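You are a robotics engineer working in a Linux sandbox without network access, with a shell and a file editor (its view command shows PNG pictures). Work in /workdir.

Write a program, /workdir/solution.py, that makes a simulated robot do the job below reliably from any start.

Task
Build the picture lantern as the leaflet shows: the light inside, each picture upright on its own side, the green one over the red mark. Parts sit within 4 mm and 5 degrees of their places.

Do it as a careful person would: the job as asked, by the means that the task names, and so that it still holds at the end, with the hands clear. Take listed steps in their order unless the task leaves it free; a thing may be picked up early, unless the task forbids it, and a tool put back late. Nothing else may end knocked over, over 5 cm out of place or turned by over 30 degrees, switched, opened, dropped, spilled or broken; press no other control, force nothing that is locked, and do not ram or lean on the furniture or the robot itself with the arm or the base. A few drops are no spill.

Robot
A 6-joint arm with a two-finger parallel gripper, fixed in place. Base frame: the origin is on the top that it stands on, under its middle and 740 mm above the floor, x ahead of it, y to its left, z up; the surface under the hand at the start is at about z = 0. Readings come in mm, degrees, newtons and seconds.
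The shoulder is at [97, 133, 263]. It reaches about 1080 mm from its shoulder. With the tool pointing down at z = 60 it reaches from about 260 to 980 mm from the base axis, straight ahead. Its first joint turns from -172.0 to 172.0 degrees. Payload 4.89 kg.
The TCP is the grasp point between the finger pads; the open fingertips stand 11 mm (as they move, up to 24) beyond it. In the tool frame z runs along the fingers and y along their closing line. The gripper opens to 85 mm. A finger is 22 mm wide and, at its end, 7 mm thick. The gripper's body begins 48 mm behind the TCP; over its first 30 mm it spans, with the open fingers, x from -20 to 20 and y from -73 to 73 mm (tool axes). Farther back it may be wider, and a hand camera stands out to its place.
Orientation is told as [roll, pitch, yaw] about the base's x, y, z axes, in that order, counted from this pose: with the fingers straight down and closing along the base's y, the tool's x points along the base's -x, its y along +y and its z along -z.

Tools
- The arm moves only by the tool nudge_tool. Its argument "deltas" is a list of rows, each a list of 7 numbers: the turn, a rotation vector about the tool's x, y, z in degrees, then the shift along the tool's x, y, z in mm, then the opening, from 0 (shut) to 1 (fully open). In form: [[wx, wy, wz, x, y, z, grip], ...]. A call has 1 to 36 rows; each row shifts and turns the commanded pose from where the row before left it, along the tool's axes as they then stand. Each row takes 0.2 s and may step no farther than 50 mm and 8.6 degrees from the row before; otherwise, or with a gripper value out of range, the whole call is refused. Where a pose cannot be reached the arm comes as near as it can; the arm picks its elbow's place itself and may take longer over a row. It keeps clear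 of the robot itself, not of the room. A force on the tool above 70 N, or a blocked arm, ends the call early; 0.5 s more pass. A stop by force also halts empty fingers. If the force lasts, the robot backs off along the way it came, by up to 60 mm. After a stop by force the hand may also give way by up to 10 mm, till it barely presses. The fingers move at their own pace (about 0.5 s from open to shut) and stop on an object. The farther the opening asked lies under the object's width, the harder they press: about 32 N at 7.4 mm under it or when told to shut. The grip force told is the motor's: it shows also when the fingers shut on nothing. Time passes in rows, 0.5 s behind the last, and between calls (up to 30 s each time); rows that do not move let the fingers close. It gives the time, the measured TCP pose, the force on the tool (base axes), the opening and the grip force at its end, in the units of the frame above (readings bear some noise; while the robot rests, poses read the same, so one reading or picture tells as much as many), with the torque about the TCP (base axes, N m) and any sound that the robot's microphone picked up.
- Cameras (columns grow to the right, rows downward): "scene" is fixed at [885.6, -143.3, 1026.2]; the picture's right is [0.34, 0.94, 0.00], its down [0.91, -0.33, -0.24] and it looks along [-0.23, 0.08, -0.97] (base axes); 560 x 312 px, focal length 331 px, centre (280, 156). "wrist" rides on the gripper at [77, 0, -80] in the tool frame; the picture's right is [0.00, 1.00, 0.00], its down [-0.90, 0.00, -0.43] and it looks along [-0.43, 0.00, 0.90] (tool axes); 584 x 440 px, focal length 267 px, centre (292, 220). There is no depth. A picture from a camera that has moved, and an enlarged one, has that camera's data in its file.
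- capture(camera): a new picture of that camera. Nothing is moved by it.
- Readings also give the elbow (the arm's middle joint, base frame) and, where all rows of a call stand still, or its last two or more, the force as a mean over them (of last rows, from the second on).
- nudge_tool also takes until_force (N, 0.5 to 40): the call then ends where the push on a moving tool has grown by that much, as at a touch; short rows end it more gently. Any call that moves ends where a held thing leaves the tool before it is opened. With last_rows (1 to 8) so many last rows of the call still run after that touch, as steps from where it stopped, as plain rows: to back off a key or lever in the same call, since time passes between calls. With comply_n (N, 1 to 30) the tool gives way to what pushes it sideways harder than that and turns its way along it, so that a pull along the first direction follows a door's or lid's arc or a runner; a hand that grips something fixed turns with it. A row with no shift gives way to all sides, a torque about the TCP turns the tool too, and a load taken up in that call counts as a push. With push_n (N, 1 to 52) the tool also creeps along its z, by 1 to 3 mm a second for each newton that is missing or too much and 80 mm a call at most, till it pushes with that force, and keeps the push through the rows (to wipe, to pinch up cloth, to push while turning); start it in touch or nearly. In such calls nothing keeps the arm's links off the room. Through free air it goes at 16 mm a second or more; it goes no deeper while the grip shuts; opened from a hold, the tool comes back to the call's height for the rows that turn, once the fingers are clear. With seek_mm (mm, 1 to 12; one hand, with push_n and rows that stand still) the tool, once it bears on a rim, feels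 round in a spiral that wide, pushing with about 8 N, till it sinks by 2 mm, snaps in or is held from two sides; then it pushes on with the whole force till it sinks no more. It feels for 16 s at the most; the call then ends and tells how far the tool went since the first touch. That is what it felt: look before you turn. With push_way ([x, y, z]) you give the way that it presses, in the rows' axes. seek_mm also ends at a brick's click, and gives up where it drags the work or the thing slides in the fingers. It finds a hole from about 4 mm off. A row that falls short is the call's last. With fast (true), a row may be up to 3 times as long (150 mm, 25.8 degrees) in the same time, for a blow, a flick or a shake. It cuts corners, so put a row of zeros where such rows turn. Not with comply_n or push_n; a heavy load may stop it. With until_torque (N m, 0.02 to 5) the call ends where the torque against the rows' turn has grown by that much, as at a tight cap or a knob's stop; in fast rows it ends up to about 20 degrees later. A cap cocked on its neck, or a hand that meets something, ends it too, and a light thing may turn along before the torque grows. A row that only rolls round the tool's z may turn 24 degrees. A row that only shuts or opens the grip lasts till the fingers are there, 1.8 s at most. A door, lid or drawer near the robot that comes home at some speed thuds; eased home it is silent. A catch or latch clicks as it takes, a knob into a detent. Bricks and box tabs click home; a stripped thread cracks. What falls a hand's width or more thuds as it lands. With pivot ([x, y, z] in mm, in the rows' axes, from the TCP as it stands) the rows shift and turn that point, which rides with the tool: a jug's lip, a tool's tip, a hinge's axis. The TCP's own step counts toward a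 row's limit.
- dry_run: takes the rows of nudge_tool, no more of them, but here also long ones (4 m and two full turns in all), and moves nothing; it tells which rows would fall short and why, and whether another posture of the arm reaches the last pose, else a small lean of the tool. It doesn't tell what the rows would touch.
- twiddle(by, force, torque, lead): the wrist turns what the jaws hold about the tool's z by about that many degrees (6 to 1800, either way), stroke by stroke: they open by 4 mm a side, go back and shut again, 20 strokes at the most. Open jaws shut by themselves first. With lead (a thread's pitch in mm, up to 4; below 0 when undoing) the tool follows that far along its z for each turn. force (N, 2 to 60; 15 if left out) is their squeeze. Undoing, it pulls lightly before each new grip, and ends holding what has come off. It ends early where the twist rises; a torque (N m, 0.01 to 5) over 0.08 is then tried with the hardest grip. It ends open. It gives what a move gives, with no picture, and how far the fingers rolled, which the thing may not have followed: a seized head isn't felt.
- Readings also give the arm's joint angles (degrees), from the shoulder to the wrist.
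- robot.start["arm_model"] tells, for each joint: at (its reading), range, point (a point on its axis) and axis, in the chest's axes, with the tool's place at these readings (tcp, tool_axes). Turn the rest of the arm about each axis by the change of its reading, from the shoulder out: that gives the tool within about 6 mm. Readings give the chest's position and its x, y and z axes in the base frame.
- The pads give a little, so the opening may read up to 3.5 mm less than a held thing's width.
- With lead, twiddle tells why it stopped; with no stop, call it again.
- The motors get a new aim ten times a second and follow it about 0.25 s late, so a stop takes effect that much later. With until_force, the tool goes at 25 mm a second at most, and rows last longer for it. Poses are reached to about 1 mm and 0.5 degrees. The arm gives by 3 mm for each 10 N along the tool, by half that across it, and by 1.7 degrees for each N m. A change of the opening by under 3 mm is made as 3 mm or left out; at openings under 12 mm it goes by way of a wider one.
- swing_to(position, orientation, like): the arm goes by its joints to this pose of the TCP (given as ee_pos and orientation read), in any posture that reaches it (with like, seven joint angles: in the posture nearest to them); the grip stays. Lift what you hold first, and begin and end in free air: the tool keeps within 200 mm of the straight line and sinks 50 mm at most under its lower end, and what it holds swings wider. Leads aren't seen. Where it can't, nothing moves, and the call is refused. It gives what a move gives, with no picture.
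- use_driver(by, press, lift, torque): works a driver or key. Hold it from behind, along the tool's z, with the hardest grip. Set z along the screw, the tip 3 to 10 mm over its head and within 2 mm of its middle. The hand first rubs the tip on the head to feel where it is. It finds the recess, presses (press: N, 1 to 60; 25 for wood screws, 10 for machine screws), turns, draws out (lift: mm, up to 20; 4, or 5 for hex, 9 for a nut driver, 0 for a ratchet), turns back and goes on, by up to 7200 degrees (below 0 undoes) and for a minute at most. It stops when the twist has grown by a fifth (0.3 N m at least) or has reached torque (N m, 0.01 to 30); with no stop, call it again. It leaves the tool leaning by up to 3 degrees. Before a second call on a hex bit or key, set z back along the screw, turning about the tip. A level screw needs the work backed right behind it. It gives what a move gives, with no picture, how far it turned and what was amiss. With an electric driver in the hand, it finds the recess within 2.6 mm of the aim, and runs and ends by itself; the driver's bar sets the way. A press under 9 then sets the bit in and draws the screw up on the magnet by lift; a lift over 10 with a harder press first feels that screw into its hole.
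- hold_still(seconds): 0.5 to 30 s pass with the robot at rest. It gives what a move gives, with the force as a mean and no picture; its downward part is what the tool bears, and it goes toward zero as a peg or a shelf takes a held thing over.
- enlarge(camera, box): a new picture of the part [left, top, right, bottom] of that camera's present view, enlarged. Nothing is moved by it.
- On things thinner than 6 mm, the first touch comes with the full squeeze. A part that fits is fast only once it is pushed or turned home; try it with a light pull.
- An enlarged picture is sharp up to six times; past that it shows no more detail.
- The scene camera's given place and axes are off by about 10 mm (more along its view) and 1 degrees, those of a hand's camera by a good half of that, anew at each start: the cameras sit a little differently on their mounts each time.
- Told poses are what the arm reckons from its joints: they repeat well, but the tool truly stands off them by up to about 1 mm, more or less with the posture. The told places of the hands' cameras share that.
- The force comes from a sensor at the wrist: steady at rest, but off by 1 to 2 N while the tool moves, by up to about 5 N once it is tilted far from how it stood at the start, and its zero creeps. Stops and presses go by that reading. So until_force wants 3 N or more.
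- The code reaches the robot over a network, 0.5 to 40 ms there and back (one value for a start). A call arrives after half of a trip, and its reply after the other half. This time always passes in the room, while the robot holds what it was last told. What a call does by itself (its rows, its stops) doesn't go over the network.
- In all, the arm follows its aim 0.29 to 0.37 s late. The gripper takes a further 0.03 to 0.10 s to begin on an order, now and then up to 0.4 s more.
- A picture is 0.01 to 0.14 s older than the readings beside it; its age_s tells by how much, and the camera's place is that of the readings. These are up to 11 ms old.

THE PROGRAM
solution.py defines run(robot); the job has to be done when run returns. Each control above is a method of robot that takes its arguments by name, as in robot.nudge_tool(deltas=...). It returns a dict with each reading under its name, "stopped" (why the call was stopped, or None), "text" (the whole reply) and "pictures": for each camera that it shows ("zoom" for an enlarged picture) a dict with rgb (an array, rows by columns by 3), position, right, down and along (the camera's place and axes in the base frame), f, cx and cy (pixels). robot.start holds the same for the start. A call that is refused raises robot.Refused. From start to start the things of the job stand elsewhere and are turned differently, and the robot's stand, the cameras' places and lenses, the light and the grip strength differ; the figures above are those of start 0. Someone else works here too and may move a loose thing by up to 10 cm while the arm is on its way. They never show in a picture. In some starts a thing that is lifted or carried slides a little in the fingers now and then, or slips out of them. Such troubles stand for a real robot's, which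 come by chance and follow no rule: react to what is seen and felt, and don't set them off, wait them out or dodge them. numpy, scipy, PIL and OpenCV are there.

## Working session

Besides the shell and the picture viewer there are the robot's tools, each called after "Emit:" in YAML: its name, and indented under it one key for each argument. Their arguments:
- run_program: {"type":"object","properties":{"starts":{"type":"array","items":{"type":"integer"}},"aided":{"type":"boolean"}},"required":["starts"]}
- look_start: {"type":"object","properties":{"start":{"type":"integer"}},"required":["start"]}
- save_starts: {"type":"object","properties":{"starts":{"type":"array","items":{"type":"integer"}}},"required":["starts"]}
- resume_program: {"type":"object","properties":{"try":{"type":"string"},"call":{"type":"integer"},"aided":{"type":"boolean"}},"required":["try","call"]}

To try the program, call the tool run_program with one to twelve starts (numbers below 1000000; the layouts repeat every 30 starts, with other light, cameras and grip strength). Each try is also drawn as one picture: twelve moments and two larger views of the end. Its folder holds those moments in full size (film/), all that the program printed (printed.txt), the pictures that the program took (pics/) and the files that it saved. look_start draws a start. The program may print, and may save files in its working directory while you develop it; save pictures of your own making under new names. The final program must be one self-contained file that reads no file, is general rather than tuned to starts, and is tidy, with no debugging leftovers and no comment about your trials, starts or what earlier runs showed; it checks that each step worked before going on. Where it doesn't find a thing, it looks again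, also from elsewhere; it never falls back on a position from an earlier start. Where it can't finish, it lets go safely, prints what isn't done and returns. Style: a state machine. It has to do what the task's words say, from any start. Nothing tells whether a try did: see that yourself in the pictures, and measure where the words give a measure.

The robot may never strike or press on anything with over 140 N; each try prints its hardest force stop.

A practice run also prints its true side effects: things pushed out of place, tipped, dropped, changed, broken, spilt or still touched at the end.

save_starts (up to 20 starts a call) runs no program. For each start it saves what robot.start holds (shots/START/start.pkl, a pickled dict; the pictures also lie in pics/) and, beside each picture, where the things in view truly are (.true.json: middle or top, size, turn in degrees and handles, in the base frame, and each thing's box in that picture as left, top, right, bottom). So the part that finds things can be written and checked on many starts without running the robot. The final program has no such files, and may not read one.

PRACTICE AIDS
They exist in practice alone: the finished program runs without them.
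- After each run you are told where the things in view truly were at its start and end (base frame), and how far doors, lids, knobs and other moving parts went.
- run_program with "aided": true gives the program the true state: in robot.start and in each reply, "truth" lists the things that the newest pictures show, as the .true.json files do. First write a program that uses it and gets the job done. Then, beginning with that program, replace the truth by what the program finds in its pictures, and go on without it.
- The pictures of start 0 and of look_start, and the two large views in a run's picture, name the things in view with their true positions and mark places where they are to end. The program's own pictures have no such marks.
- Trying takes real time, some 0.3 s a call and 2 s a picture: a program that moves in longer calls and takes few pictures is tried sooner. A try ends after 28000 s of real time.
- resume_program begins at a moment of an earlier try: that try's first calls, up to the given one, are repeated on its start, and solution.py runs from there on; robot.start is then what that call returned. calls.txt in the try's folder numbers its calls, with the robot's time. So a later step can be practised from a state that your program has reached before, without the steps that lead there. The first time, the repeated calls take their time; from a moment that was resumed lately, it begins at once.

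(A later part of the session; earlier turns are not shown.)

Emit:
run_program:
  starts: [12,2,29,3,23,27,5,14]
  aided: true

```text
start 12: the program ran to its end; ended at 68 s after 44 calls; force stops 0; side effects: none; picture: runs/011_start12/film.png
truly, at the start (base frame, mm): lantern base middle [549.0, 47.0, 17.0], turned 72.0 degrees; puck light middle [737.0, -21.0, 13.0], turned 93.0 degrees; lantern roof middle [363.0, -211.0, 34.0], turned 54.0 degrees; grooved post middle [661.0, 210.0, 64.0], turned 43.0 degrees; picture panel middle [794.0, 303.0, 49.0], turned 43.0 degrees; grooved post middle [703.0, 249.0, 64.0], turned 43.0 degrees; picture panel middle [857.0, 235.0, 49.0], turned 43.0 degrees; grooved post middle [722.0, 144.0, 64.0], turned 43.0 degrees; picture panel middle [763.0, 336.0, 49.0], turned 43.0 degrees; grooved post middle [765.0, 183.0, 64.0], turned 43.0 degrees; picture panel middle [824.0, 270.0, 49.0], turned 43.0 degrees; leaflet middle [329.0, 195.0, 133.0], turned 51.0 degrees; lantern panel tray middle [761.0, 241.0, 11.0], turned 43.0 degrees
truly, at the end (base frame, mm): lantern base middle [549.0, 47.0, 17.0], turned 72.0 degrees; puck light middle [737.0, -21.0, 13.0], turned 93.0 degrees; lantern roof middle [363.0, -211.0, 34.0], turned 54.0 degrees; grooved post middle [661.0, 210.0, 64.0], turned 43.0 degrees; picture panel middle [794.0, 303.0, 49.0], turned 43.0 degrees; grooved post middle [703.0, 249.0, 64.0], turned 43.0 degrees; picture panel middle [857.0, 235.0, 49.0], turned 43.0 degrees; grooved post middle [722.0, 144.0, 64.0], turned 43.0 degrees; picture panel middle [763.0, 336.0, 49.0], turned 43.0 degrees; grooved post middle [765.0, 183.0, 64.0], turned 43.0 degrees;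 picture panel middle [824.0, 270.0, 49.0], turned 43.0 degrees; lantern panel tray middle [761.0, 241.0, 11.0], turned 43.0 degrees
64.0], 'size': [20.0, 20.0, 120.0], 'yaw': 43.0, 'tilt': 0, 'foot_top_z': [4.0, 124.0]}, {'name': 'picture panel', 'centre': [763.0, 336.0, 49.0], 'size': [78.0, 3.0, 90.0], 'yaw': 43.0, 'tilt': 1, 'foot_top_z': [4.0, 94.0]}, {'name': 'grooved post', 'centre': [765.0, 183.0, 64.0], 'size': [20.0, 20.0, 120.0], 'yaw': 43.0, 'tilt': 0, 'foot_top_z': [4.0, 124.0]}, {'name': 'picture panel', 'centre': [824.0, 270.0, 49.0], 'size': [78.0, 3.0, 90.0], 'yaw': 43.0, 'tilt': 1, 'foot_top_z': [4.0, 94.0]}, {'name': 'leaflet', 'centre': [329.0, 195.0, 133.0], 'size': [420.0, 193.0, 265.0], 'yaw': 51.0, 'tilt': 0, 'foot_top_z': [0.0, 265.0]}], 'pictures': {}}
{'stopped': None, 'text': 'every row is in reach', 'every row is in reach': '', 'truth': [{'name': 'lantern base', 'centre': [549.0, 47.0, 17.0], 'size': [126.0, 126.0, 33.0], 'yaw': 72.0, 'tilt': 0, 'foot_top_z': [0.0, 33.0]}, {'name': 'puck light', 'centre': [737.0, -21.0, 13.0], 'size': [50.0, 50.0, 26.0], 'yaw': 93.0, 'tilt': 0, 'foot_top_z': [0.0, 26.0]}, {'name': 'lantern roof', 'centre': [363.0, -211.0, 34.0], 'size': [132.0, 132.0, 60.0], 'yaw': 54.0, 'tilt': 0, 'foot_top_z': [4.0, 64.0]}, {'name': 'grooved post', 'centre': [661.0, 210.0, 64.0], 'size': [20.0, 20.0, 120.0], 'yaw': 43.0, 'tilt': 0, 'foot_top_z': [4.0, 124.0]}, {'name': 'picture panel', 'centre': [794.0, 303.0, 49.0], 'size': [78.0, 3.0, 90.0], 'yaw': 43.0, 'tilt': 1, 'foot_top_z': [4.0, 94.0]}, {'name': 'grooved post', 'centre': [703.0, 249.0, 64.0], 'size': [20.0, 20.0, 120.0], 'yaw': 43.0, 'tilt': 0, 'foot_top_z': [4.0, 124.0]}, {'name': 'picture panel', 'centre': [857.0, 235.0, 49.0], 'size': [78.0, 3.0, 90.0], 'yaw': 43.0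, 'tilt': 1, 'foot_top_z': [4.0, 94.0]}, {'name': 'grooved post', 'centre': [722.0, 144.0, 64.0], 'size': [20.0, 20.0, 120.0], 'yaw': 43.0, 'tilt': 0, 'foot_top_z': [4.0, 124.0]}, {'name': 'picture panel', 'centre': [763.0, 336.0, 49.0], 'size': [78.0, 3.0, 90.0], 'yaw': 43.0, 'tilt': 1, 'foot_top_z': [4.0, 94.0]}, {'name': 'grooved post', 'centre': [765.0, 183.0, 64.0], 'size': [20.0, 20.0, 120.0], 'yaw': 43.0, 'tilt': 0, 'foot_top_z': [4.0, 124.0]}, {'name': 'picture panel', 'centre': [824.0, 270.0, 49.0], 'size': [78.0, 3.0, 90.0], 'yaw': 43.0, 'tilt': 1, 'foot_top_z': [4.0, 94.0]}, {'name': 'leaflet', 'centre': [329.0, 195.0, 133.0], 'size': [420.0, 193.0, 265.0], 'yaw': 51.0, 'tilt': 0, 'foot_top_z': [0.0, 265.0]}], 'pictures': {}}
joint angles: [45.7, -9.0, 0.0, 115.1, 109.2, 119.9, -6.2]
op 2.6
[-1.   0.8 -0.9]

start 2: the program ran to its end; ended at 75 s after 45 calls; force stops 0; side effects: none; picture: runs/011_start2/film.png
truly, at the start (base frame, mm): lantern base middle [562.0, -37.0, 17.0], turned 65.0 degrees; puck light middle [354.0, -204.0, 17.0], turned 62.0 degrees; lantern roof middle [269.0, -296.0, 34.0], turned 40.0 degrees; grooved post middle [652.0, 122.0, 64.0], turned 48.0 degrees; picture panel middle [776.0, 227.0, 49.0], turned 48.0 degrees; grooved post middle [690.0, 165.0, 64.0], turned 48.0 degrees; picture panel middle [845.0, 166.0, 49.0], turned 48.0 degrees; grooved post middle [719.0, 62.0, 64.0], turned 48.0 degrees; picture panel middle [741.0, 258.0, 49.0], turned 48.0 degrees; grooved post middle [758.0, 106.0, 64.0], turned 48.0 degrees; picture panel middle [809.0, 198.0, 49.0], turned 48.0 degrees; leaflet middle [358.0, 181.0, 133.0], turned 53.0 degrees; lantern panel tray middle [749.0, 163.0,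 11.0], turned 48.0 degrees
truly, at the end (base frame, mm): lantern base middle [562.0, -37.0, 17.0], turned 65.0 degrees; puck light middle [354.0, -204.0, 17.0], turned 62.0 degrees; lantern roof middle [269.0, -296.0, 34.0], turned 40.0 degrees; picture panel middle [776.0, 227.0, 49.0], turned 48.0 degrees; grooved post middle [690.0, 165.0, 64.0], turned 48.0 degrees; picture panel middle [845.0, 166.0, 49.0], turned 48.0 degrees; picture panel middle [741.0, 258.0, 49.0], turned 48.0 degrees; grooved post middle [758.0, 106.0, 64.0], turned 48.0 degrees; picture panel middle [809.0, 198.0, 49.0], turned 48.0 degrees; lantern panel tray middle [749.0, 163.0, 11.0], turned 48.0 degrees
truly, parts that move: label printer lid turns from 0 (shut) to 92 (open) degrees: -0 at the start, -0 to -0 on the way, -0 at the end
.0], 'size': [20.0, 20.0, 120.0], 'yaw': 48.0, 'tilt': 0, 'foot_top_z': [4.0, 124.0]}, {'name': 'picture panel', 'centre': [741.0, 258.0, 49.0], 'size': [78.0, 3.0, 90.0], 'yaw': 48.0, 'tilt': 1, 'foot_top_z': [4.0, 94.0]}, {'name': 'grooved post', 'centre': [758.0, 106.0, 64.0], 'size': [20.0, 20.0, 120.0], 'yaw': 48.0, 'tilt': 0, 'foot_top_z': [4.0, 124.0]}, {'name': 'picture panel', 'centre': [809.0, 198.0, 49.0], 'size': [78.0, 3.0, 90.0], 'yaw': 48.0, 'tilt': 1, 'foot_top_z': [4.0, 94.0]}, {'name': 'leaflet', 'centre': [358.0, 181.0, 133.0], 'size': [420.0, 193.0, 265.0], 'yaw': 53.0, 'tilt': 0, 'foot_top_z': [0.0, 265.0]}], 'pictures': {}}
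{'stopped': None, 'text': 'every row is in reach', 'every row is in reach': '', 'truth': [{'name': 'lantern base', 'centre': [562.0, -37.0, 17.0], 'size': [126.0, 126.0, 33.0], 'yaw': 65.0, 'tilt': 0, 'foot_top_z': [0.0, 33.0]}, {'name': 'puck light', 'centre': [354.0, -204.0, 17.0], 'size': [50.0, 50.0, 26.0], 'yaw': 62.0, 'tilt': 0, 'foot_top_z': [4.0, 30.0]}, {'name': 'lantern roof', 'centre': [269.0, -296.0, 34.0], 'size': [132.0, 132.0, 60.0], 'yaw': 40.0, 'tilt': 0, 'foot_top_z': [4.0, 64.0]}, {'name': 'grooved post', 'centre': [652.0, 122.0, 64.0], 'size': [20.0, 20.0, 120.0], 'yaw': 48.0, 'tilt': 0, 'foot_top_z': [4.0, 124.0]}, {'name': 'picture panel', 'centre': [776.0, 227.0, 49.0], 'size': [78.0, 3.0, 90.0], 'yaw': 48.0, 'tilt': 1, 'foot_top_z': [4.0, 94.0]}, {'name': 'grooved post', 'centre': [690.0, 165.0, 64.0], 'size': [20.0, 20.0, 120.0], 'yaw': 48.0, 'tilt': 0, 'foot_top_z': [4.0, 124.0]}, {'name': 'picture panel', 'centre': [845.0, 166.0, 49.0], 'size': [78.0, 3.0, 90.0], 'yaw': 48.0, 'tilt': 1, 'foot_top_z': [4.0, 94.0]}, {'name': 'grooved post', 'centre': [719.0, 62.0, 64.0], 'size': [20.0, 20.0, 120.0], 'yaw': 48.0, 'tilt': 0, 'foot_top_z': [4.0, 124.0]}, {'name': 'picture panel', 'centre': [741.0, 258.0, 49.0], 'size': [78.0, 3.0, 90.0], 'yaw': 48.0, 'tilt': 1, 'foot_top_z': [4.0, 94.0]}, {'name': 'grooved post', 'centre': [758.0, 106.0, 64.0], 'size': [20.0, 20.0, 120.0], 'yaw': 48.0, 'tilt': 0, 'foot_top_z': [4.0, 124.0]}, {'name': 'picture panel', 'centre': [809.0, 198.0, 49.0], 'size': [78.0, 3.0, 90.0], 'yaw': 48.0, 'tilt': 1, 'foot_top_z': [4.0, 94.0]}, {'name': 'leaflet', 'centre': [358.0, 181.0, 133.0], 'size': [420.0, 193.0, 265.0], 'yaw': 53.0, 'tilt': 0, 'foot_top_z': [0.0, 265.0]}], 'pictures': {}}
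joint angles: [42.0, -9.3, 0.0, 116.4, 113.6, 119.7, -12.8]
op 2.7
[ 0.  -0.8 -0.2]

start 29: the program ran to its end; ended at 65 s after 44 calls; force stops 0; side effects: none; picture: runs/011_start29/film.png
truly, at the start (base frame, mm): lantern base middle [499.0, 89.0, 17.0], turned 55.0 degrees; puck light middle [424.0, -53.0, 13.0], turned -151.0 degrees; lantern roof middle [286.0, -250.0, 34.0], turned -115.0 degrees; grooved post middle [627.0, 236.0, 64.0], turned 52.0 degrees; picture panel middle [744.0, 349.0, 49.0], turned 52.0 degrees; grooved post middle [662.0, 282.0, 64.0], turned 52.0 degrees; picture panel middle [816.0, 292.0, 49.0], turned 52.0 degrees; grooved post middle [698.0, 180.0, 64.0], turned 52.0 degrees; picture panel middle [708.0, 377.0, 49.0], turned 52.0 degrees; grooved post middle [733.0, 226.0, 64.0], turned 52.0 degrees; picture panel middle [779.0, 322.0, 49.0], turned 52.0 degrees; label printer lid middle [101.0, 648.0, 279.0], turned to -0.0 degrees (shut 0.0, open 92.0); label printer middle [74.0, 672.0, 195.0], turned -135.0 degrees; leaflet middle [292.0, 256.0, 133.0], turned 50.0 degrees; ink pad middle [332.0, 813.0, 128.0], turned -135.0 degrees; rubber stamp middle [438.0, 905.0, 159.0], turned -135.0 degrees
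truly, at the end (base frame, mm): lantern base middle [499.0, 89.0, 17.0], turned 55.0 degrees; puck light middle [424.0, -53.0, 13.0], turned -151.0 degrees; lantern roof middle [286.0, -250.0, 34.0], turned -115.0 degrees; grooved post middle [627.0, 236.0, 64.0], turned 52.0 degrees; picture panel middle [744.0, 349.0, 49.0], turned 52.0 degrees; grooved post middle [662.0, 282.0, 64.0], turned 52.0 degrees; picture panel middle [816.0, 292.0, 49.0], turned 52.0 degrees; grooved post middle [698.0, 180.0, 64.0], turned 52.0 degrees; picture panel middle [708.0, 377.0, 49.0], turned 52.0 degrees; grooved post middle [733.0, 226.0, 64.0], turned 52.0 degrees; picture panel middle [779.0, 322.0, 49.0], turned 52.0 degrees; lantern panel tray middle [721.0, 283.0, 11.0], turned 52.0 degrees
truly, parts that move: label printer lid turns from 0 (shut) to 92 (open) degrees: -0 at the start, -0 to -0 on the way, -0 at the end
0], 'size': [20.0, 20.0, 120.0], 'yaw': 52.0, 'tilt': 0, 'foot_top_z': [4.0, 124.0]}, {'name': 'picture panel', 'centre': [708.0, 377.0, 49.0], 'size': [78.0, 3.0, 90.0], 'yaw': 52.0, 'tilt': 1, 'foot_top_z': [4.0, 94.0]}, {'name': 'grooved post', 'centre': [733.0, 226.0, 64.0], 'size': [20.0, 20.0, 120.0], 'yaw': 52.0, 'tilt': 0, 'foot_top_z': [4.0, 124.0]}, {'name': 'picture panel', 'centre': [779.0, 322.0, 49.0], 'size': [78.0, 3.0, 90.0], 'yaw': 52.0, 'tilt': 1, 'foot_top_z': [4.0, 94.0]}, {'name': 'leaflet', 'centre': [292.0, 256.0, 133.0], 'size': [420.0, 193.0, 265.0], 'yaw': 50.0, 'tilt': 0, 'foot_top_z': [0.0, 265.0]}], 'pictures': {}}
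{'stopped': None, 'text': 'every row is in reach', 'every row is in reach': '', 'truth': [{'name': 'lantern base', 'centre': [499.0, 89.0, 17.0], 'size': [126.0, 126.0, 33.0], 'yaw': 55.0, 'tilt': 0, 'foot_top_z': [0.0, 33.0]}, {'name': 'puck light', 'centre': [424.0, -53.0, 13.0], 'size': [50.0, 50.0, 26.0], 'yaw': -151.0, 'tilt': 0, 'foot_top_z': [0.0, 26.0]}, {'name': 'lantern roof', 'centre': [286.0, -250.0, 34.0], 'size': [132.0, 132.0, 60.0], 'yaw': -115.0, 'tilt': 0, 'foot_top_z': [4.0, 64.0]}, {'name': 'grooved post', 'centre': [627.0, 236.0, 64.0], 'size': [20.0, 20.0, 120.0], 'yaw': 52.0, 'tilt': 0, 'foot_top_z': [4.0, 124.0]}, {'name': 'picture panel', 'centre': [744.0, 349.0, 49.0], 'size': [78.0, 3.0, 90.0], 'yaw': 52.0, 'tilt': 1, 'foot_top_z': [4.0, 94.0]}, {'name': 'grooved post', 'centre': [662.0, 282.0, 64.0], 'size': [20.0, 20.0, 120.0], 'yaw': 52.0, 'tilt': 0, 'foot_top_z': [4.0, 124.0]}, {'name': 'picture panel', 'centre': [816.0, 292.0, 49.0], 'size': [78.0, 3.0, 90.0], 'yaw': 52.0, 'tilt': 1, 'foot_top_z': [4.0, 94.0]}, {'name': 'grooved post', 'centre': [698.0, 180.0, 64.0], 'size': [20.0, 20.0, 120.0], 'yaw': 52.0, 'tilt': 0, 'foot_top_z': [4.0, 124.0]}, {'name': 'picture panel', 'centre': [708.0, 377.0, 49.0], 'size': [78.0, 3.0, 90.0], 'yaw': 52.0, 'tilt': 1, 'foot_top_z': [4.0, 94.0]}, {'name': 'grooved post', 'centre': [733.0, 226.0, 64.0], 'size': [20.0, 20.0, 120.0], 'yaw': 52.0, 'tilt': 0, 'foot_top_z': [4.0, 124.0]}, {'name': 'picture panel', 'centre': [779.0, 322.0, 49.0], 'size': [78.0, 3.0, 90.0], 'yaw': 52.0, 'tilt': 1, 'foot_top_z': [4.0, 94.0]}, {'name': 'leaflet', 'centre': [292.0, 256.0, 133.0], 'size': [420.0, 193.0, 265.0], 'yaw': 50.0, 'tilt': 0, 'foot_top_z': [0.0, 265.0]}], 'pictures': {}}
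joint angles: [54.6, -2.9, 0.0, 108.4, 103.0, 120.2, 5.1]
op 2.7
[-1.3  3.5  0.9]

start 3: the program ran to its end; ended at 66 s after 44 calls; force stops 0; side effects: none; picture: runs/011_start3/film.png
truly, at the start (base frame, mm): lantern base middle [605.0, 10.0, 17.0], turned 42.0 degrees; puck light middle [634.0, -188.0, 13.0], turned 104.0 degrees; lantern roof middle [341.0, -279.0, 34.0], turned 62.0 degrees; grooved post middle [700.0, 178.0, 64.0], turned 48.0 degrees; picture panel middle [825.0, 283.0, 49.0], turned 48.0 degrees; grooved post middle [739.0, 221.0, 64.0], turned 48.0 degrees; picture panel middle [893.0, 222.0, 49.0], turned 48.0 degrees; grooved post middle [768.0, 118.0, 64.0], turned 48.0 degrees; picture panel middle [790.0, 313.0, 49.0], turned 48.0 degrees; grooved post middle [806.0, 161.0, 64.0], turned 48.0 degrees; picture panel middle [857.0, 254.0, 49.0], turned 48.0 degrees; leaflet middle [374.0, 169.0, 133.0], turned 39.0 degrees; lantern panel tray middle [797.0, 219.0, 11.0], turned 48.0 degrees
truly, at the end (base frame, mm): lantern base middle [605.0, 10.0, 17.0], turned 42.0 degrees; puck light middle [634.0, -188.0, 13.0], turned 104.0 degrees; lantern roof middle [341.0, -279.0, 34.0], turned 62.0 degrees; grooved post middle [700.0, 178.0, 64.0], turned 48.0 degrees; picture panel middle [825.0, 283.0, 49.0], turned 48.0 degrees; grooved post middle [739.0, 221.0, 64.0], turned 48.0 degrees; picture panel middle [893.0, 222.0, 49.0], turned 48.0 degrees; grooved post middle [768.0, 118.0, 64.0], turned 48.0 degrees; picture panel middle [790.0, 313.0, 49.0], turned 48.0 degrees; grooved post middle [806.0, 161.0, 64.0], turned 48.0 degrees; picture panel middle [857.0, 254.0, 49.0], turned 48.0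 degrees; lantern panel tray middle [797.0, 219.0, 11.0], turned 48.0 degrees
.0], 'size': [20.0, 20.0, 120.0], 'yaw': 48.0, 'tilt': 0, 'foot_top_z': [4.0, 124.0]}, {'name': 'picture panel', 'centre': [790.0, 313.0, 49.0], 'size': [78.0, 3.0, 90.0], 'yaw': 48.0, 'tilt': 1, 'foot_top_z': [4.0, 94.0]}, {'name': 'grooved post', 'centre': [806.0, 161.0, 64.0], 'size': [20.0, 20.0, 120.0], 'yaw': 48.0, 'tilt': 0, 'foot_top_z': [4.0, 124.0]}, {'name': 'picture panel', 'centre': [857.0, 254.0, 49.0], 'size': [78.0, 3.0, 90.0], 'yaw': 48.0, 'tilt': 1, 'foot_top_z': [4.0, 94.0]}, {'name': 'leaflet', 'centre': [374.0, 169.0, 133.0], 'size': [420.0, 193.0, 265.0], 'yaw': 39.0, 'tilt': 0, 'foot_top_z': [0.0, 265.0]}], 'pictures': {}}
{'stopped': None, 'text': 'every row is in reach', 'every row is in reach': '', 'truth': [{'name': 'lantern base', 'centre': [605.0, 10.0, 17.0], 'size': [126.0, 126.0, 33.0], 'yaw': 42.0, 'tilt': 0, 'foot_top_z': [0.0, 33.0]}, {'name': 'puck light', 'centre': [634.0, -188.0, 13.0], 'size': [50.0, 50.0, 26.0], 'yaw': 104.0, 'tilt': 0, 'foot_top_z': [0.0, 26.0]}, {'name': 'lantern roof', 'centre': [341.0, -279.0, 34.0], 'size': [132.0, 132.0, 60.0], 'yaw': 62.0, 'tilt': 0, 'foot_top_z': [4.0, 64.0]}, {'name': 'grooved post', 'centre': [700.0, 178.0, 64.0], 'size': [20.0, 20.0, 120.0], 'yaw': 48.0, 'tilt': 0, 'foot_top_z': [4.0, 124.0]}, {'name': 'picture panel', 'centre': [825.0, 283.0, 49.0], 'size': [78.0, 3.0, 90.0], 'yaw': 48.0, 'tilt': 1, 'foot_top_z': [4.0, 94.0]}, {'name': 'grooved post', 'centre': [739.0, 221.0, 64.0], 'size': [20.0, 20.0, 120.0], 'yaw': 48.0, 'tilt': 0, 'foot_top_z': [4.0, 124.0]}, {'name': 'picture panel', 'centre': [893.0, 222.0, 49.0], 'size': [78.0, 3.0, 90.0], 'yaw': 48.0, 'tilt': 1, 'foot_top_z': [4.0, 94.0]}, {'name': 'grooved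 post', 'centre': [768.0, 118.0, 64.0], 'size': [20.0, 20.0, 120.0], 'yaw': 48.0, 'tilt': 0, 'foot_top_z': [4.0, 124.0]}, {'name': 'picture panel', 'centre': [790.0, 313.0, 49.0], 'size': [78.0, 3.0, 90.0], 'yaw': 48.0, 'tilt': 1, 'foot_top_z': [4.0, 94.0]}, {'name': 'grooved post', 'centre': [806.0, 161.0, 64.0], 'size': [20.0, 20.0, 120.0], 'yaw': 48.0, 'tilt': 0, 'foot_top_z': [4.0, 124.0]}, {'name': 'picture panel', 'centre': [857.0, 254.0, 49.0], 'size': [78.0, 3.0, 90.0], 'yaw': 48.0, 'tilt': 1, 'foot_top_z': [4.0, 94.0]}, {'name': 'leaflet', 'centre': [374.0, 169.0, 133.0], 'size': [420.0, 193.0, 265.0], 'yaw': 39.0, 'tilt': 0, 'foot_top_z': [0.0, 265.0]}], 'pictures': {}}
joint angles: [36.7, -4.1, 0.0, 110.2, 107.4, 120.1, -2.8]
op 2.7
[-0.6 -0.6  0.1]

start 23: the program ran to its end; ended at 65 s after 44 calls; force stops 0; side effects: none; picture: runs/011_start23/film.png
truly, at the start (base frame, mm): lantern base middle [570.0, 168.0, 17.0], turned 63.0 degrees; puck light middle [407.0, 146.0, 13.0], turned -154.0 degrees; lantern roof middle [385.0, -48.0, 34.0], turned 58.0 degrees; grooved post middle [649.0, 340.0, 64.0], turned 42.0 degrees; picture panel middle [783.0, 431.0, 49.0], turned 42.0 degrees; grooved post middle [692.0, 379.0, 64.0], turned 42.0 degrees; picture panel middle [845.0, 363.0, 49.0], turned 42.0 degrees; grooved post middle [709.0, 274.0, 64.0], turned 42.0 degrees; picture panel middle [752.0, 465.0, 49.0], turned 42.0 degrees; grooved post middle [752.0, 313.0, 64.0], turned 42.0 degrees; picture panel middle [813.0, 399.0, 49.0], turned 42.0 degrees; lantern panel tray middle [749.0, 371.0, 11.0], turned 42.0 degrees; leaflet middle [319.0, 336.0, 133.0], turned 34.0 degrees; lantern roof tray middle [336.0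, -81.0, 5.0], turned 53.0 degrees
truly, at the end (base frame, mm): lantern base middle [570.0, 168.0, 17.0], turned 63.0 degrees; puck light middle [407.0, 146.0, 13.0], turned -154.0 degrees; lantern roof middle [385.0, -48.0, 34.0], turned 58.0 degrees; grooved post middle [649.0, 340.0, 64.0], turned 42.0 degrees; picture panel middle [783.0, 431.0, 49.0], turned 42.0 degrees; grooved post middle [692.0, 379.0, 64.0], turned 42.0 degrees; picture panel middle [845.0, 363.0, 49.0], turned 42.0 degrees; grooved post middle [709.0, 274.0, 64.0], turned 42.0 degrees; picture panel middle [752.0, 465.0, 49.0], turned 42.0 degrees; grooved post middle [752.0, 313.0, 64.0], turned 42.0 degrees; picture panel middle [813.0, 399.0, 49.0], turned 42.0 degrees; lantern panel tray middle [749.0, 371.0, 11.0], turned 42.0 degrees
truly, parts that move: label printer lid turns from 0 (shut) to 92 (open) degrees: -0 at the start, -0 to -0 on the way, -0 at the end
64.0], 'size': [20.0, 20.0, 120.0], 'yaw': 42.0, 'tilt': 0, 'foot_top_z': [4.0, 124.0]}, {'name': 'picture panel', 'centre': [752.0, 465.0, 49.0], 'size': [78.0, 3.0, 90.0], 'yaw': 42.0, 'tilt': 1, 'foot_top_z': [4.0, 94.0]}, {'name': 'grooved post', 'centre': [752.0, 313.0, 64.0], 'size': [20.0, 20.0, 120.0], 'yaw': 42.0, 'tilt': 0, 'foot_top_z': [4.0, 124.0]}, {'name': 'picture panel', 'centre': [813.0, 399.0, 49.0], 'size': [78.0, 3.0, 90.0], 'yaw': 42.0, 'tilt': 1, 'foot_top_z': [4.0, 94.0]}, {'name': 'leaflet', 'centre': [319.0, 336.0, 133.0], 'size': [420.0, 193.0, 265.0], 'yaw': 34.0, 'tilt': 0, 'foot_top_z': [0.0, 265.0]}], 'pictures': {}}
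{'stopped': None, 'text': 'every row is in reach', 'every row is in reach': '', 'truth': [{'name': 'lantern base', 'centre': [570.0, 168.0, 17.0], 'size': [126.0, 126.0, 33.0], 'yaw': 63.0, 'tilt': 0, 'foot_top_z': [0.0, 33.0]}, {'name': 'puck light', 'centre': [407.0, 146.0, 13.0], 'size': [50.0, 50.0, 26.0], 'yaw': -154.0, 'tilt': 0, 'foot_top_z': [0.0, 26.0]}, {'name': 'lantern roof', 'centre': [385.0, -48.0, 34.0], 'size': [132.0, 132.0, 60.0], 'yaw': 58.0, 'tilt': 0, 'foot_top_z': [4.0, 64.0]}, {'name': 'grooved post', 'centre': [649.0, 340.0, 64.0], 'size': [20.0, 20.0, 120.0], 'yaw': 42.0, 'tilt': 0, 'foot_top_z': [4.0, 124.0]}, {'name': 'picture panel', 'centre': [783.0, 431.0, 49.0], 'size': [78.0, 3.0, 90.0], 'yaw': 42.0, 'tilt': 1, 'foot_top_z': [4.0, 94.0]}, {'name': 'grooved post', 'centre': [692.0, 379.0, 64.0], 'size': [20.0, 20.0, 120.0], 'yaw': 42.0, 'tilt': 0, 'foot_top_z': [4.0, 124.0]}, {'name': 'picture panel', 'centre': [845.0, 363.0, 49.0], 'size': [78.0, 3.0, 90.0], 'yaw': 42.0, 'tilt': 1, 'foot_top_z': [4.0, 94.0]}, {'name': 'grooved post', 'centre': [709.0, 274.0, 64.0], 'size': [20.0, 20.0, 120.0], 'yaw': 42.0, 'tilt': 0, 'foot_top_z': [4.0, 124.0]}, {'name': 'picture panel', 'centre': [752.0, 465.0, 49.0], 'size': [78.0, 3.0, 90.0], 'yaw': 42.0, 'tilt': 1, 'foot_top_z': [4.0, 94.0]}, {'name': 'grooved post', 'centre': [752.0, 313.0, 64.0], 'size': [20.0, 20.0, 120.0], 'yaw': 42.0, 'tilt': 0, 'foot_top_z': [4.0, 124.0]}, {'name': 'picture panel', 'centre': [813.0, 399.0, 49.0], 'size': [78.0, 3.0, 90.0], 'yaw': 42.0, 'tilt': 1, 'foot_top_z': [4.0, 94.0]}, {'name': 'leaflet', 'centre': [319.0, 336.0, 133.0], 'size': [420.0, 193.0, 265.0], 'yaw': 34.0, 'tilt': 0, 'foot_top_z': [0.0, 265.0]}], 'pictures': {}}
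joint angles: [53.1, 13.1, 0.0, 88.6, 91.0, 118.5, 22.1]
op 3.3
[-0.1 -0.6  0.6]

start 27: the program ran to its end; ended at 66 s after 44 calls; force stops 0; side effects: none; picture: runs/011_start27/film.png
truly, at the start (base frame, mm): lantern base middle [589.0, 15.0, 17.0], turned 66.0 degrees; puck light middle [666.0, -171.0, 13.0], turned -74.0 degrees; lantern roof middle [397.0, -156.0, 34.0], turned 133.0 degrees; grooved post middle [687.0, 163.0, 64.0], turned 43.0 degrees; picture panel middle [820.0, 257.0, 49.0], turned 43.0 degrees; grooved post middle [729.0, 203.0, 64.0], turned 43.0 degrees; picture panel middle [883.0, 190.0, 49.0], turned 43.0 degrees; grooved post middle [749.0, 98.0, 64.0], turned 43.0 degrees; picture panel middle [788.0, 291.0, 49.0], turned 43.0 degrees; grooved post middle [791.0, 138.0, 64.0], turned 43.0 degrees; picture panel middle [850.0, 225.0, 49.0], turned 43.0 degrees; leaflet middle [386.0, 182.0, 133.0], turned 42.0 degrees; lantern roof tray middle [375.0, -212.0, 5.0], turned 45.0 degrees; lantern panel tray middle [787.0, 196.0, 11.0], turned 43.0 degrees
truly, at the end (base frame, mm): lantern base middle [589.0, 15.0, 17.0], turned 66.0 degrees; puck light middle [666.0, -171.0, 13.0], turned -74.0 degrees; lantern roof middle [397.0, -156.0, 34.0], turned 133.0 degrees; grooved post middle [687.0, 163.0, 64.0], turned 43.0 degrees; picture panel middle [820.0, 257.0, 49.0], turned 43.0 degrees; grooved post middle [729.0, 203.0, 64.0], turned 43.0 degrees; picture panel middle [883.0, 190.0, 49.0], turned 43.0 degrees; grooved post middle [749.0, 98.0, 64.0], turned 43.0 degrees; picture panel middle [788.0, 291.0, 49.0], turned 43.0 degrees; grooved post middle [791.0, 138.0, 64.0], turned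 43.0 degrees; picture panel middle [850.0, 225.0, 49.0], turned 43.0 degrees; lantern panel tray middle [787.0, 196.0, 11.0], turned 43.0 degrees; leaflet middle [454.0, 294.0, 133.0], turned 42.0 degrees
truly, parts that move: label printer lid turns from 0 (shut) to 92 (open) degrees: -0 at the start, -0 to -0 on the way, -0 at the end
.0], 'size': [20.0, 20.0, 120.0], 'yaw': 43.0, 'tilt': 0, 'foot_top_z': [4.0, 124.0]}, {'name': 'picture panel', 'centre': [788.0, 291.0, 49.0], 'size': [78.0, 3.0, 90.0], 'yaw': 43.0, 'tilt': 1, 'foot_top_z': [4.0, 94.0]}, {'name': 'grooved post', 'centre': [791.0, 138.0, 64.0], 'size': [20.0, 20.0, 120.0], 'yaw': 43.0, 'tilt': 0, 'foot_top_z': [4.0, 124.0]}, {'name': 'picture panel', 'centre': [850.0, 225.0, 49.0], 'size': [78.0, 3.0, 90.0], 'yaw': 43.0, 'tilt': 1, 'foot_top_z': [4.0, 94.0]}, {'name': 'leaflet', 'centre': [386.0, 182.0, 133.0], 'size': [420.0, 193.0, 265.0], 'yaw': 42.0, 'tilt': 0, 'foot_top_z': [0.0, 265.0]}], 'pictures': {}}
{'stopped': None, 'text': 'every row is in reach', 'every row is in reach': '', 'truth': [{'name': 'lantern base', 'centre': [589.0, 15.0, 17.0], 'size': [126.0, 126.0, 33.0], 'yaw': 66.0, 'tilt': 0, 'foot_top_z': [0.0, 33.0]}, {'name': 'puck light', 'centre': [666.0, -171.0, 13.0], 'size': [50.0, 50.0, 26.0], 'yaw': -74.0, 'tilt': 0, 'foot_top_z': [0.0, 26.0]}, {'name': 'lantern roof', 'centre': [397.0, -156.0, 34.0], 'size': [132.0, 132.0, 60.0], 'yaw': 133.0, 'tilt': 0, 'foot_top_z': [4.0, 64.0]}, {'name': 'grooved post', 'centre': [687.0, 163.0, 64.0], 'size': [20.0, 20.0, 120.0], 'yaw': 43.0, 'tilt': 0, 'foot_top_z': [4.0, 124.0]}, {'name': 'picture panel', 'centre': [820.0, 257.0, 49.0], 'size': [78.0, 3.0, 90.0], 'yaw': 43.0, 'tilt': 1, 'foot_top_z': [4.0, 94.0]}, {'name': 'grooved post',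 'centre': [729.0, 203.0, 64.0], 'size': [20.0, 20.0, 120.0], 'yaw': 43.0, 'tilt': 0, 'foot_top_z': [4.0, 124.0]}, {'name': 'picture panel', 'centre': [883.0, 190.0, 49.0], 'size': [78.0, 3.0, 90.0], 'yaw': 43.0, 'tilt': 1, 'foot_top_z': [4.0, 94.0]}, {'name': 'grooved post', 'centre': [749.0, 98.0, 64.0], 'size': [20.0, 20.0, 120.0], 'yaw': 43.0, 'tilt': 0, 'foot_top_z': [4.0, 124.0]}, {'name': 'picture panel', 'centre': [788.0, 291.0, 49.0], 'size': [78.0, 3.0, 90.0], 'yaw': 43.0, 'tilt': 1, 'foot_top_z': [4.0, 94.0]}, {'name': 'grooved post', 'centre': [791.0, 138.0, 64.0], 'size': [20.0, 20.0, 120.0], 'yaw': 43.0, 'tilt': 0, 'foot_top_z': [4.0, 124.0]}, {'name': 'picture panel', 'centre': [850.0, 225.0, 49.0], 'size': [78.0, 3.0, 90.0], 'yaw': 43.0, 'tilt': 1, 'foot_top_z': [4.0, 94.0]}, {'name': 'leaflet', 'centre': [386.0, 182.0, 133.0], 'size': [420.0, 193.0, 265.0], 'yaw': 42.0, 'tilt': 0, 'foot_top_z': [0.0, 265.0]}], 'pictures': {}}
joint angles: [37.7, -2.8, 0.0, 109.6, 109.5, 120.0, -5.0]
op 2.9
[-0.2  0.6 -0.4]

start 5: the program ran to its end; ended at 66 s after 44 calls; force stops 0; side effects: none; picture: runs/011_start5/film.png
truly, at the start (base frame, mm): lantern base middle [604.0, 51.0, 17.0], turned 53.0 degrees; puck light middle [454.0, -134.0, 17.0], turned 64.0 degrees; lantern roof middle [330.0, -197.0, 34.0], turned 35.0 degrees; grooved post middle [679.0, 226.0, 64.0], turned 45.0 degrees; picture panel middle [809.0, 324.0, 49.0], turned 45.0 degrees; grooved post middle [720.0, 267.0, 64.0], turned 45.0 degrees; picture panel middle [874.0, 259.0, 49.0], turned 45.0 degrees; grooved post middle [742.0, 163.0, 64.0], turned 45.0 degrees; picture panel middle [776.0, 357.0, 49.0], turned 45.0 degrees; grooved post middle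 [783.0, 204.0, 64.0], turned 45.0 degrees; picture panel middle [840.0, 293.0, 49.0], turned 45.0 degrees; leaflet middle [399.0, 259.0, 133.0], turned 34.0 degrees; label printer lid middle [172.0, 648.0, 279.0], turned to -0.0 degrees (shut 0.0, open 92.0); label printer middle [145.0, 672.0, 195.0], turned -135.0 degrees
truly, at the end (base frame, mm): lantern base middle [604.0, 51.0, 17.0], turned 53.0 degrees; puck light middle [454.0, -134.0, 17.0], turned 64.0 degrees; lantern roof middle [330.0, -197.0, 34.0], turned 35.0 degrees; grooved post middle [679.0, 226.0, 64.0], turned 45.0 degrees; picture panel middle [809.0, 324.0, 49.0], turned 45.0 degrees; grooved post middle [720.0, 267.0, 64.0], turned 45.0 degrees; picture panel middle [874.0, 259.0, 49.0], turned 45.0 degrees; grooved post middle [742.0, 163.0, 64.0], turned 45.0 degrees; picture panel middle [776.0, 357.0, 49.0], turned 45.0 degrees; grooved post middle [783.0, 204.0, 64.0], turned 45.0 degrees; picture panel middle [840.0, 293.0, 49.0], turned 45.0 degrees; lantern panel tray middle [778.0, 262.0, 11.0], turned 45.0 degrees; leaflet middle [482.0, 361.0, 133.0], turned 34.0 degrees
truly, parts that move: label printer lid turns from 0 (shut) to 92 (open) degrees: -0 at the start, -0 to -0 on the way, -0 at the end
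0, 64.0], 'size': [20.0, 20.0, 120.0], 'yaw': 45.0, 'tilt': 0, 'foot_top_z': [4.0, 124.0]}, {'name': 'picture panel', 'centre': [776.0, 357.0, 49.0], 'size': [78.0, 3.0, 90.0], 'yaw': 45.0, 'tilt': 1, 'foot_top_z': [4.0, 94.0]}, {'name': 'grooved post', 'centre': [783.0, 204.0, 64.0], 'size': [20.0, 20.0, 120.0], 'yaw': 45.0, 'tilt': 0, 'foot_top_z': [4.0, 124.0]}, {'name': 'picture panel', 'centre': [840.0, 293.0, 49.0], 'size': [78.0, 3.0, 90.0], 'yaw': 45.0, 'tilt': 1, 'foot_top_z': [4.0, 94.0]}, {'name': 'leaflet', 'centre': [399.0, 259.0, 133.0], 'size': [420.0, 193.0, 265.0], 'yaw': 34.0, 'tilt': 0, 'foot_top_z': [0.0, 265.0]}], 'pictures': {}}
{'stopped': None, 'text': 'every row is in reach', 'every row is in reach': '', 'truth': [{'name': 'lantern base', 'centre': [604.0, 51.0, 17.0], 'size': [126.0, 126.0, 33.0], 'yaw': 53.0, 'tilt': 0, 'foot_top_z': [0.0, 33.0]}, {'name': 'puck light', 'centre': [454.0, -134.0, 17.0], 'size': [50.0, 50.0, 26.0], 'yaw': 64.0, 'tilt': 0, 'foot_top_z': [4.0, 30.0]}, {'name': 'lantern roof', 'centre': [330.0, -197.0, 34.0], 'size': [132.0, 132.0, 60.0], 'yaw': 35.0, 'tilt': 0, 'foot_top_z': [4.0, 64.0]}, {'name': 'grooved post', 'centre': [679.0, 226.0, 64.0], 'size': [20.0, 20.0, 120.0], 'yaw': 45.0, 'tilt': 0, 'foot_top_z': [4.0, 124.0]}, {'name': 'picture panel', 'centre': [809.0, 324.0, 49.0], 'size': [78.0, 3.0, 90.0], 'yaw': 45.0, 'tilt': 1, 'foot_top_z': [4.0, 94.0]}, {'name': 'grooved post', 'centre': [720.0, 267.0, 64.0], 'size': [20.0, 20.0, 120.0], 'yaw': 45.0, 'tilt': 0, 'foot_top_z': [4.0, 124.0]}, {'name': 'picture panel', 'centre': [874.0, 259.0, 49.0], 'size': [78.0, 3.0, 90.0], 'yaw': 45.0, 'tilt': 1, 'foot_top_z': [4.0, 94.0]}, {'name': 'grooved post', 'centre': [742.0, 163.0, 64.0], 'size': [20.0, 20.0, 120.0],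 'yaw': 45.0, 'tilt': 0, 'foot_top_z': [4.0, 124.0]}, {'name': 'picture panel', 'centre': [776.0, 357.0, 49.0], 'size': [78.0, 3.0, 90.0], 'yaw': 45.0, 'tilt': 1, 'foot_top_z': [4.0, 94.0]}, {'name': 'grooved post', 'centre': [783.0, 204.0, 64.0], 'size': [20.0, 20.0, 120.0], 'yaw': 45.0, 'tilt': 0, 'foot_top_z': [4.0, 124.0]}, {'name': 'picture panel', 'centre': [840.0, 293.0, 49.0], 'size': [78.0, 3.0, 90.0], 'yaw': 45.0, 'tilt': 1, 'foot_top_z': [4.0, 94.0]}, {'name': 'leaflet', 'centre': [399.0, 259.0, 133.0], 'size': [420.0, 193.0, 265.0], 'yaw': 34.0, 'tilt': 0, 'foot_top_z': [0.0, 265.0]}], 'pictures': {}}
joint angles: [41.9, 9.4, 0.0, 94.8, 99.6, 120.1, 9.1]
op 2.9
[-0.6  0.2 -0.1]

start 14: the program ran to its end; ended at 64 s after 44 calls; force stops 0; side effects: none; picture: runs/011_start14/film.png
truly, at the start (base frame, mm): lantern base middle [613.0, 18.0, 17.0], turned 24.0 degrees; puck light middle [486.0, -120.0, 17.0], turned 47.0 degrees; lantern roof middle [389.0, -217.0, 34.0], turned 57.0 degrees; grooved post middle [714.0, 191.0, 64.0], turned 45.0 degrees; picture panel middle [844.0, 289.0, 49.0], turned 45.0 degrees; grooved post middle [755.0, 232.0, 64.0], turned 45.0 degrees; picture panel middle [909.0, 224.0, 49.0], turned 45.0 degrees; grooved post middle [778.0, 127.0, 64.0], turned 45.0 degrees; picture panel middle [812.0, 321.0, 49.0], turned 45.0 degrees; grooved post middle [819.0, 168.0, 64.0], turned 45.0 degrees; picture panel middle [875.0, 258.0, 49.0], turned 45.0 degrees; lantern roof tray middle [414.0, -179.0, 5.0], turned 57.0 degrees; leaflet middle [438.0, 238.0, 133.0], turned 44.0 degrees
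truly, at the end (base frame, mm): lantern base middle [613.0, 18.0, 17.0], turned 24.0 degrees; puck light middle [486.0, -120.0, 17.0], turned 47.0 degrees; lantern roof middle [389.0, -217.0, 34.0], turned 57.0 degrees; picture panel middle [844.0, 289.0, 49.0], turned 45.0 degrees; grooved post middle [755.0, 232.0, 64.0], turned 45.0 degrees; picture panel middle [909.0, 224.0, 49.0], turned 45.0 degrees; picture panel middle [812.0, 321.0, 49.0], turned 45.0 degrees; grooved post middle [819.0, 168.0, 64.0], turned 45.0 degrees; picture panel middle [875.0, 258.0, 49.0], turned 45.0 degrees; lantern panel tray middle [813.0, 226.0, 11.0], turned 45.0 degrees; leaflet middle [502.0, 352.0, 133.0], turned 44.0 degrees
truly, parts that move: label printer lid turns from 0 (shut) to 92 (open) degrees: -0 at the start, -0 to -0 on the way, -0 at the end
 64.0], 'size': [20.0, 20.0, 120.0], 'yaw': 45.0, 'tilt': 0, 'foot_top_z': [4.0, 124.0]}, {'name': 'picture panel', 'centre': [812.0, 321.0, 49.0], 'size': [78.0, 3.0, 90.0], 'yaw': 45.0, 'tilt': 1, 'foot_top_z': [4.0, 94.0]}, {'name': 'grooved post', 'centre': [819.0, 168.0, 64.0], 'size': [20.0, 20.0, 120.0], 'yaw': 45.0, 'tilt': 0, 'foot_top_z': [4.0, 124.0]}, {'name': 'picture panel', 'centre': [875.0, 258.0, 49.0], 'size': [78.0, 3.0, 90.0], 'yaw': 45.0, 'tilt': 1, 'foot_top_z': [4.0, 94.0]}, {'name': 'leaflet', 'centre': [438.0, 238.0, 133.0], 'size': [420.0, 193.0, 265.0], 'yaw': 44.0, 'tilt': 0, 'foot_top_z': [0.0, 265.0]}], 'pictures': {}}
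{'stopped': None, 'text': 'every row is in reach', 'every row is in reach': '', 'truth': [{'name': 'lantern base', 'centre': [613.0, 18.0, 17.0], 'size': [126.0, 126.0, 33.0], 'yaw': 24.0, 'tilt': 0, 'foot_top_z': [0.0, 33.0]}, {'name': 'puck light', 'centre': [486.0, -120.0, 17.0], 'size': [50.0, 50.0, 26.0], 'yaw': 47.0, 'tilt': 0, 'foot_top_z': [4.0, 30.0]}, {'name': 'lantern roof', 'centre': [389.0, -217.0, 34.0], 'size': [132.0, 132.0, 60.0], 'yaw': 57.0, 'tilt': 0, 'foot_top_z': [4.0, 64.0]}, {'name': 'grooved post', 'centre': [714.0, 191.0, 64.0], 'size': [20.0, 20.0, 120.0], 'yaw': 45.0, 'tilt': 0, 'foot_top_z': [4.0, 124.0]}, {'name': 'picture panel', 'centre': [844.0, 289.0, 49.0], 'size': [78.0, 3.0, 90.0], 'yaw': 45.0, 'tilt': 1, 'foot_top_z': [4.0, 94.0]}, {'name': 'grooved post', 'centre': [755.0, 232.0, 64.0], 'size': [20.0, 20.0, 120.0], 'yaw': 45.0, 'tilt': 0, 'foot_top_z': [4.0, 124.0]}, {'name': 'picture panel', 'centre': [909.0, 224.0, 49.0], 'size': [78.0, 3.0, 90.0], 'yaw': 45.0, 'tilt': 1, 'foot_top_z': [4.0, 94.0]}, {'name': 'grooved post', 'centre': [778.0, 127.0, 64.0], 'size': [20.0, 20.0, 120.0], 'yaw': 45.0, 'tilt': 0, 'foot_top_z': [4.0, 124.0]}, {'name': 'picture panel', 'centre': [812.0, 321.0, 49.0], 'size': [78.0, 3.0, 90.0], 'yaw': 45.0, 'tilt': 1, 'foot_top_z': [4.0, 94.0]}, {'name': 'grooved post', 'centre': [819.0, 168.0, 64.0], 'size': [20.0, 20.0, 120.0], 'yaw': 45.0, 'tilt': 0, 'foot_top_z': [4.0, 124.0]}, {'name': 'picture panel', 'centre': [875.0, 258.0, 49.0], 'size': [78.0, 3.0, 90.0], 'yaw': 45.0, 'tilt': 1, 'foot_top_z': [4.0, 94.0]}, {'name': 'leaflet', 'centre': [438.0, 238.0, 133.0], 'size': [420.0, 193.0, 265.0], 'yaw': 44.0, 'tilt': 0, 'foot_top_z': [0.0, 265.0]}], 'pictures': {}}
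joint angles: [39.4, 7.1, 0.0, 99.2, 108.9, 119.9, -5.3]
op 2.8
[ 0.   0.3 -0.1]
```

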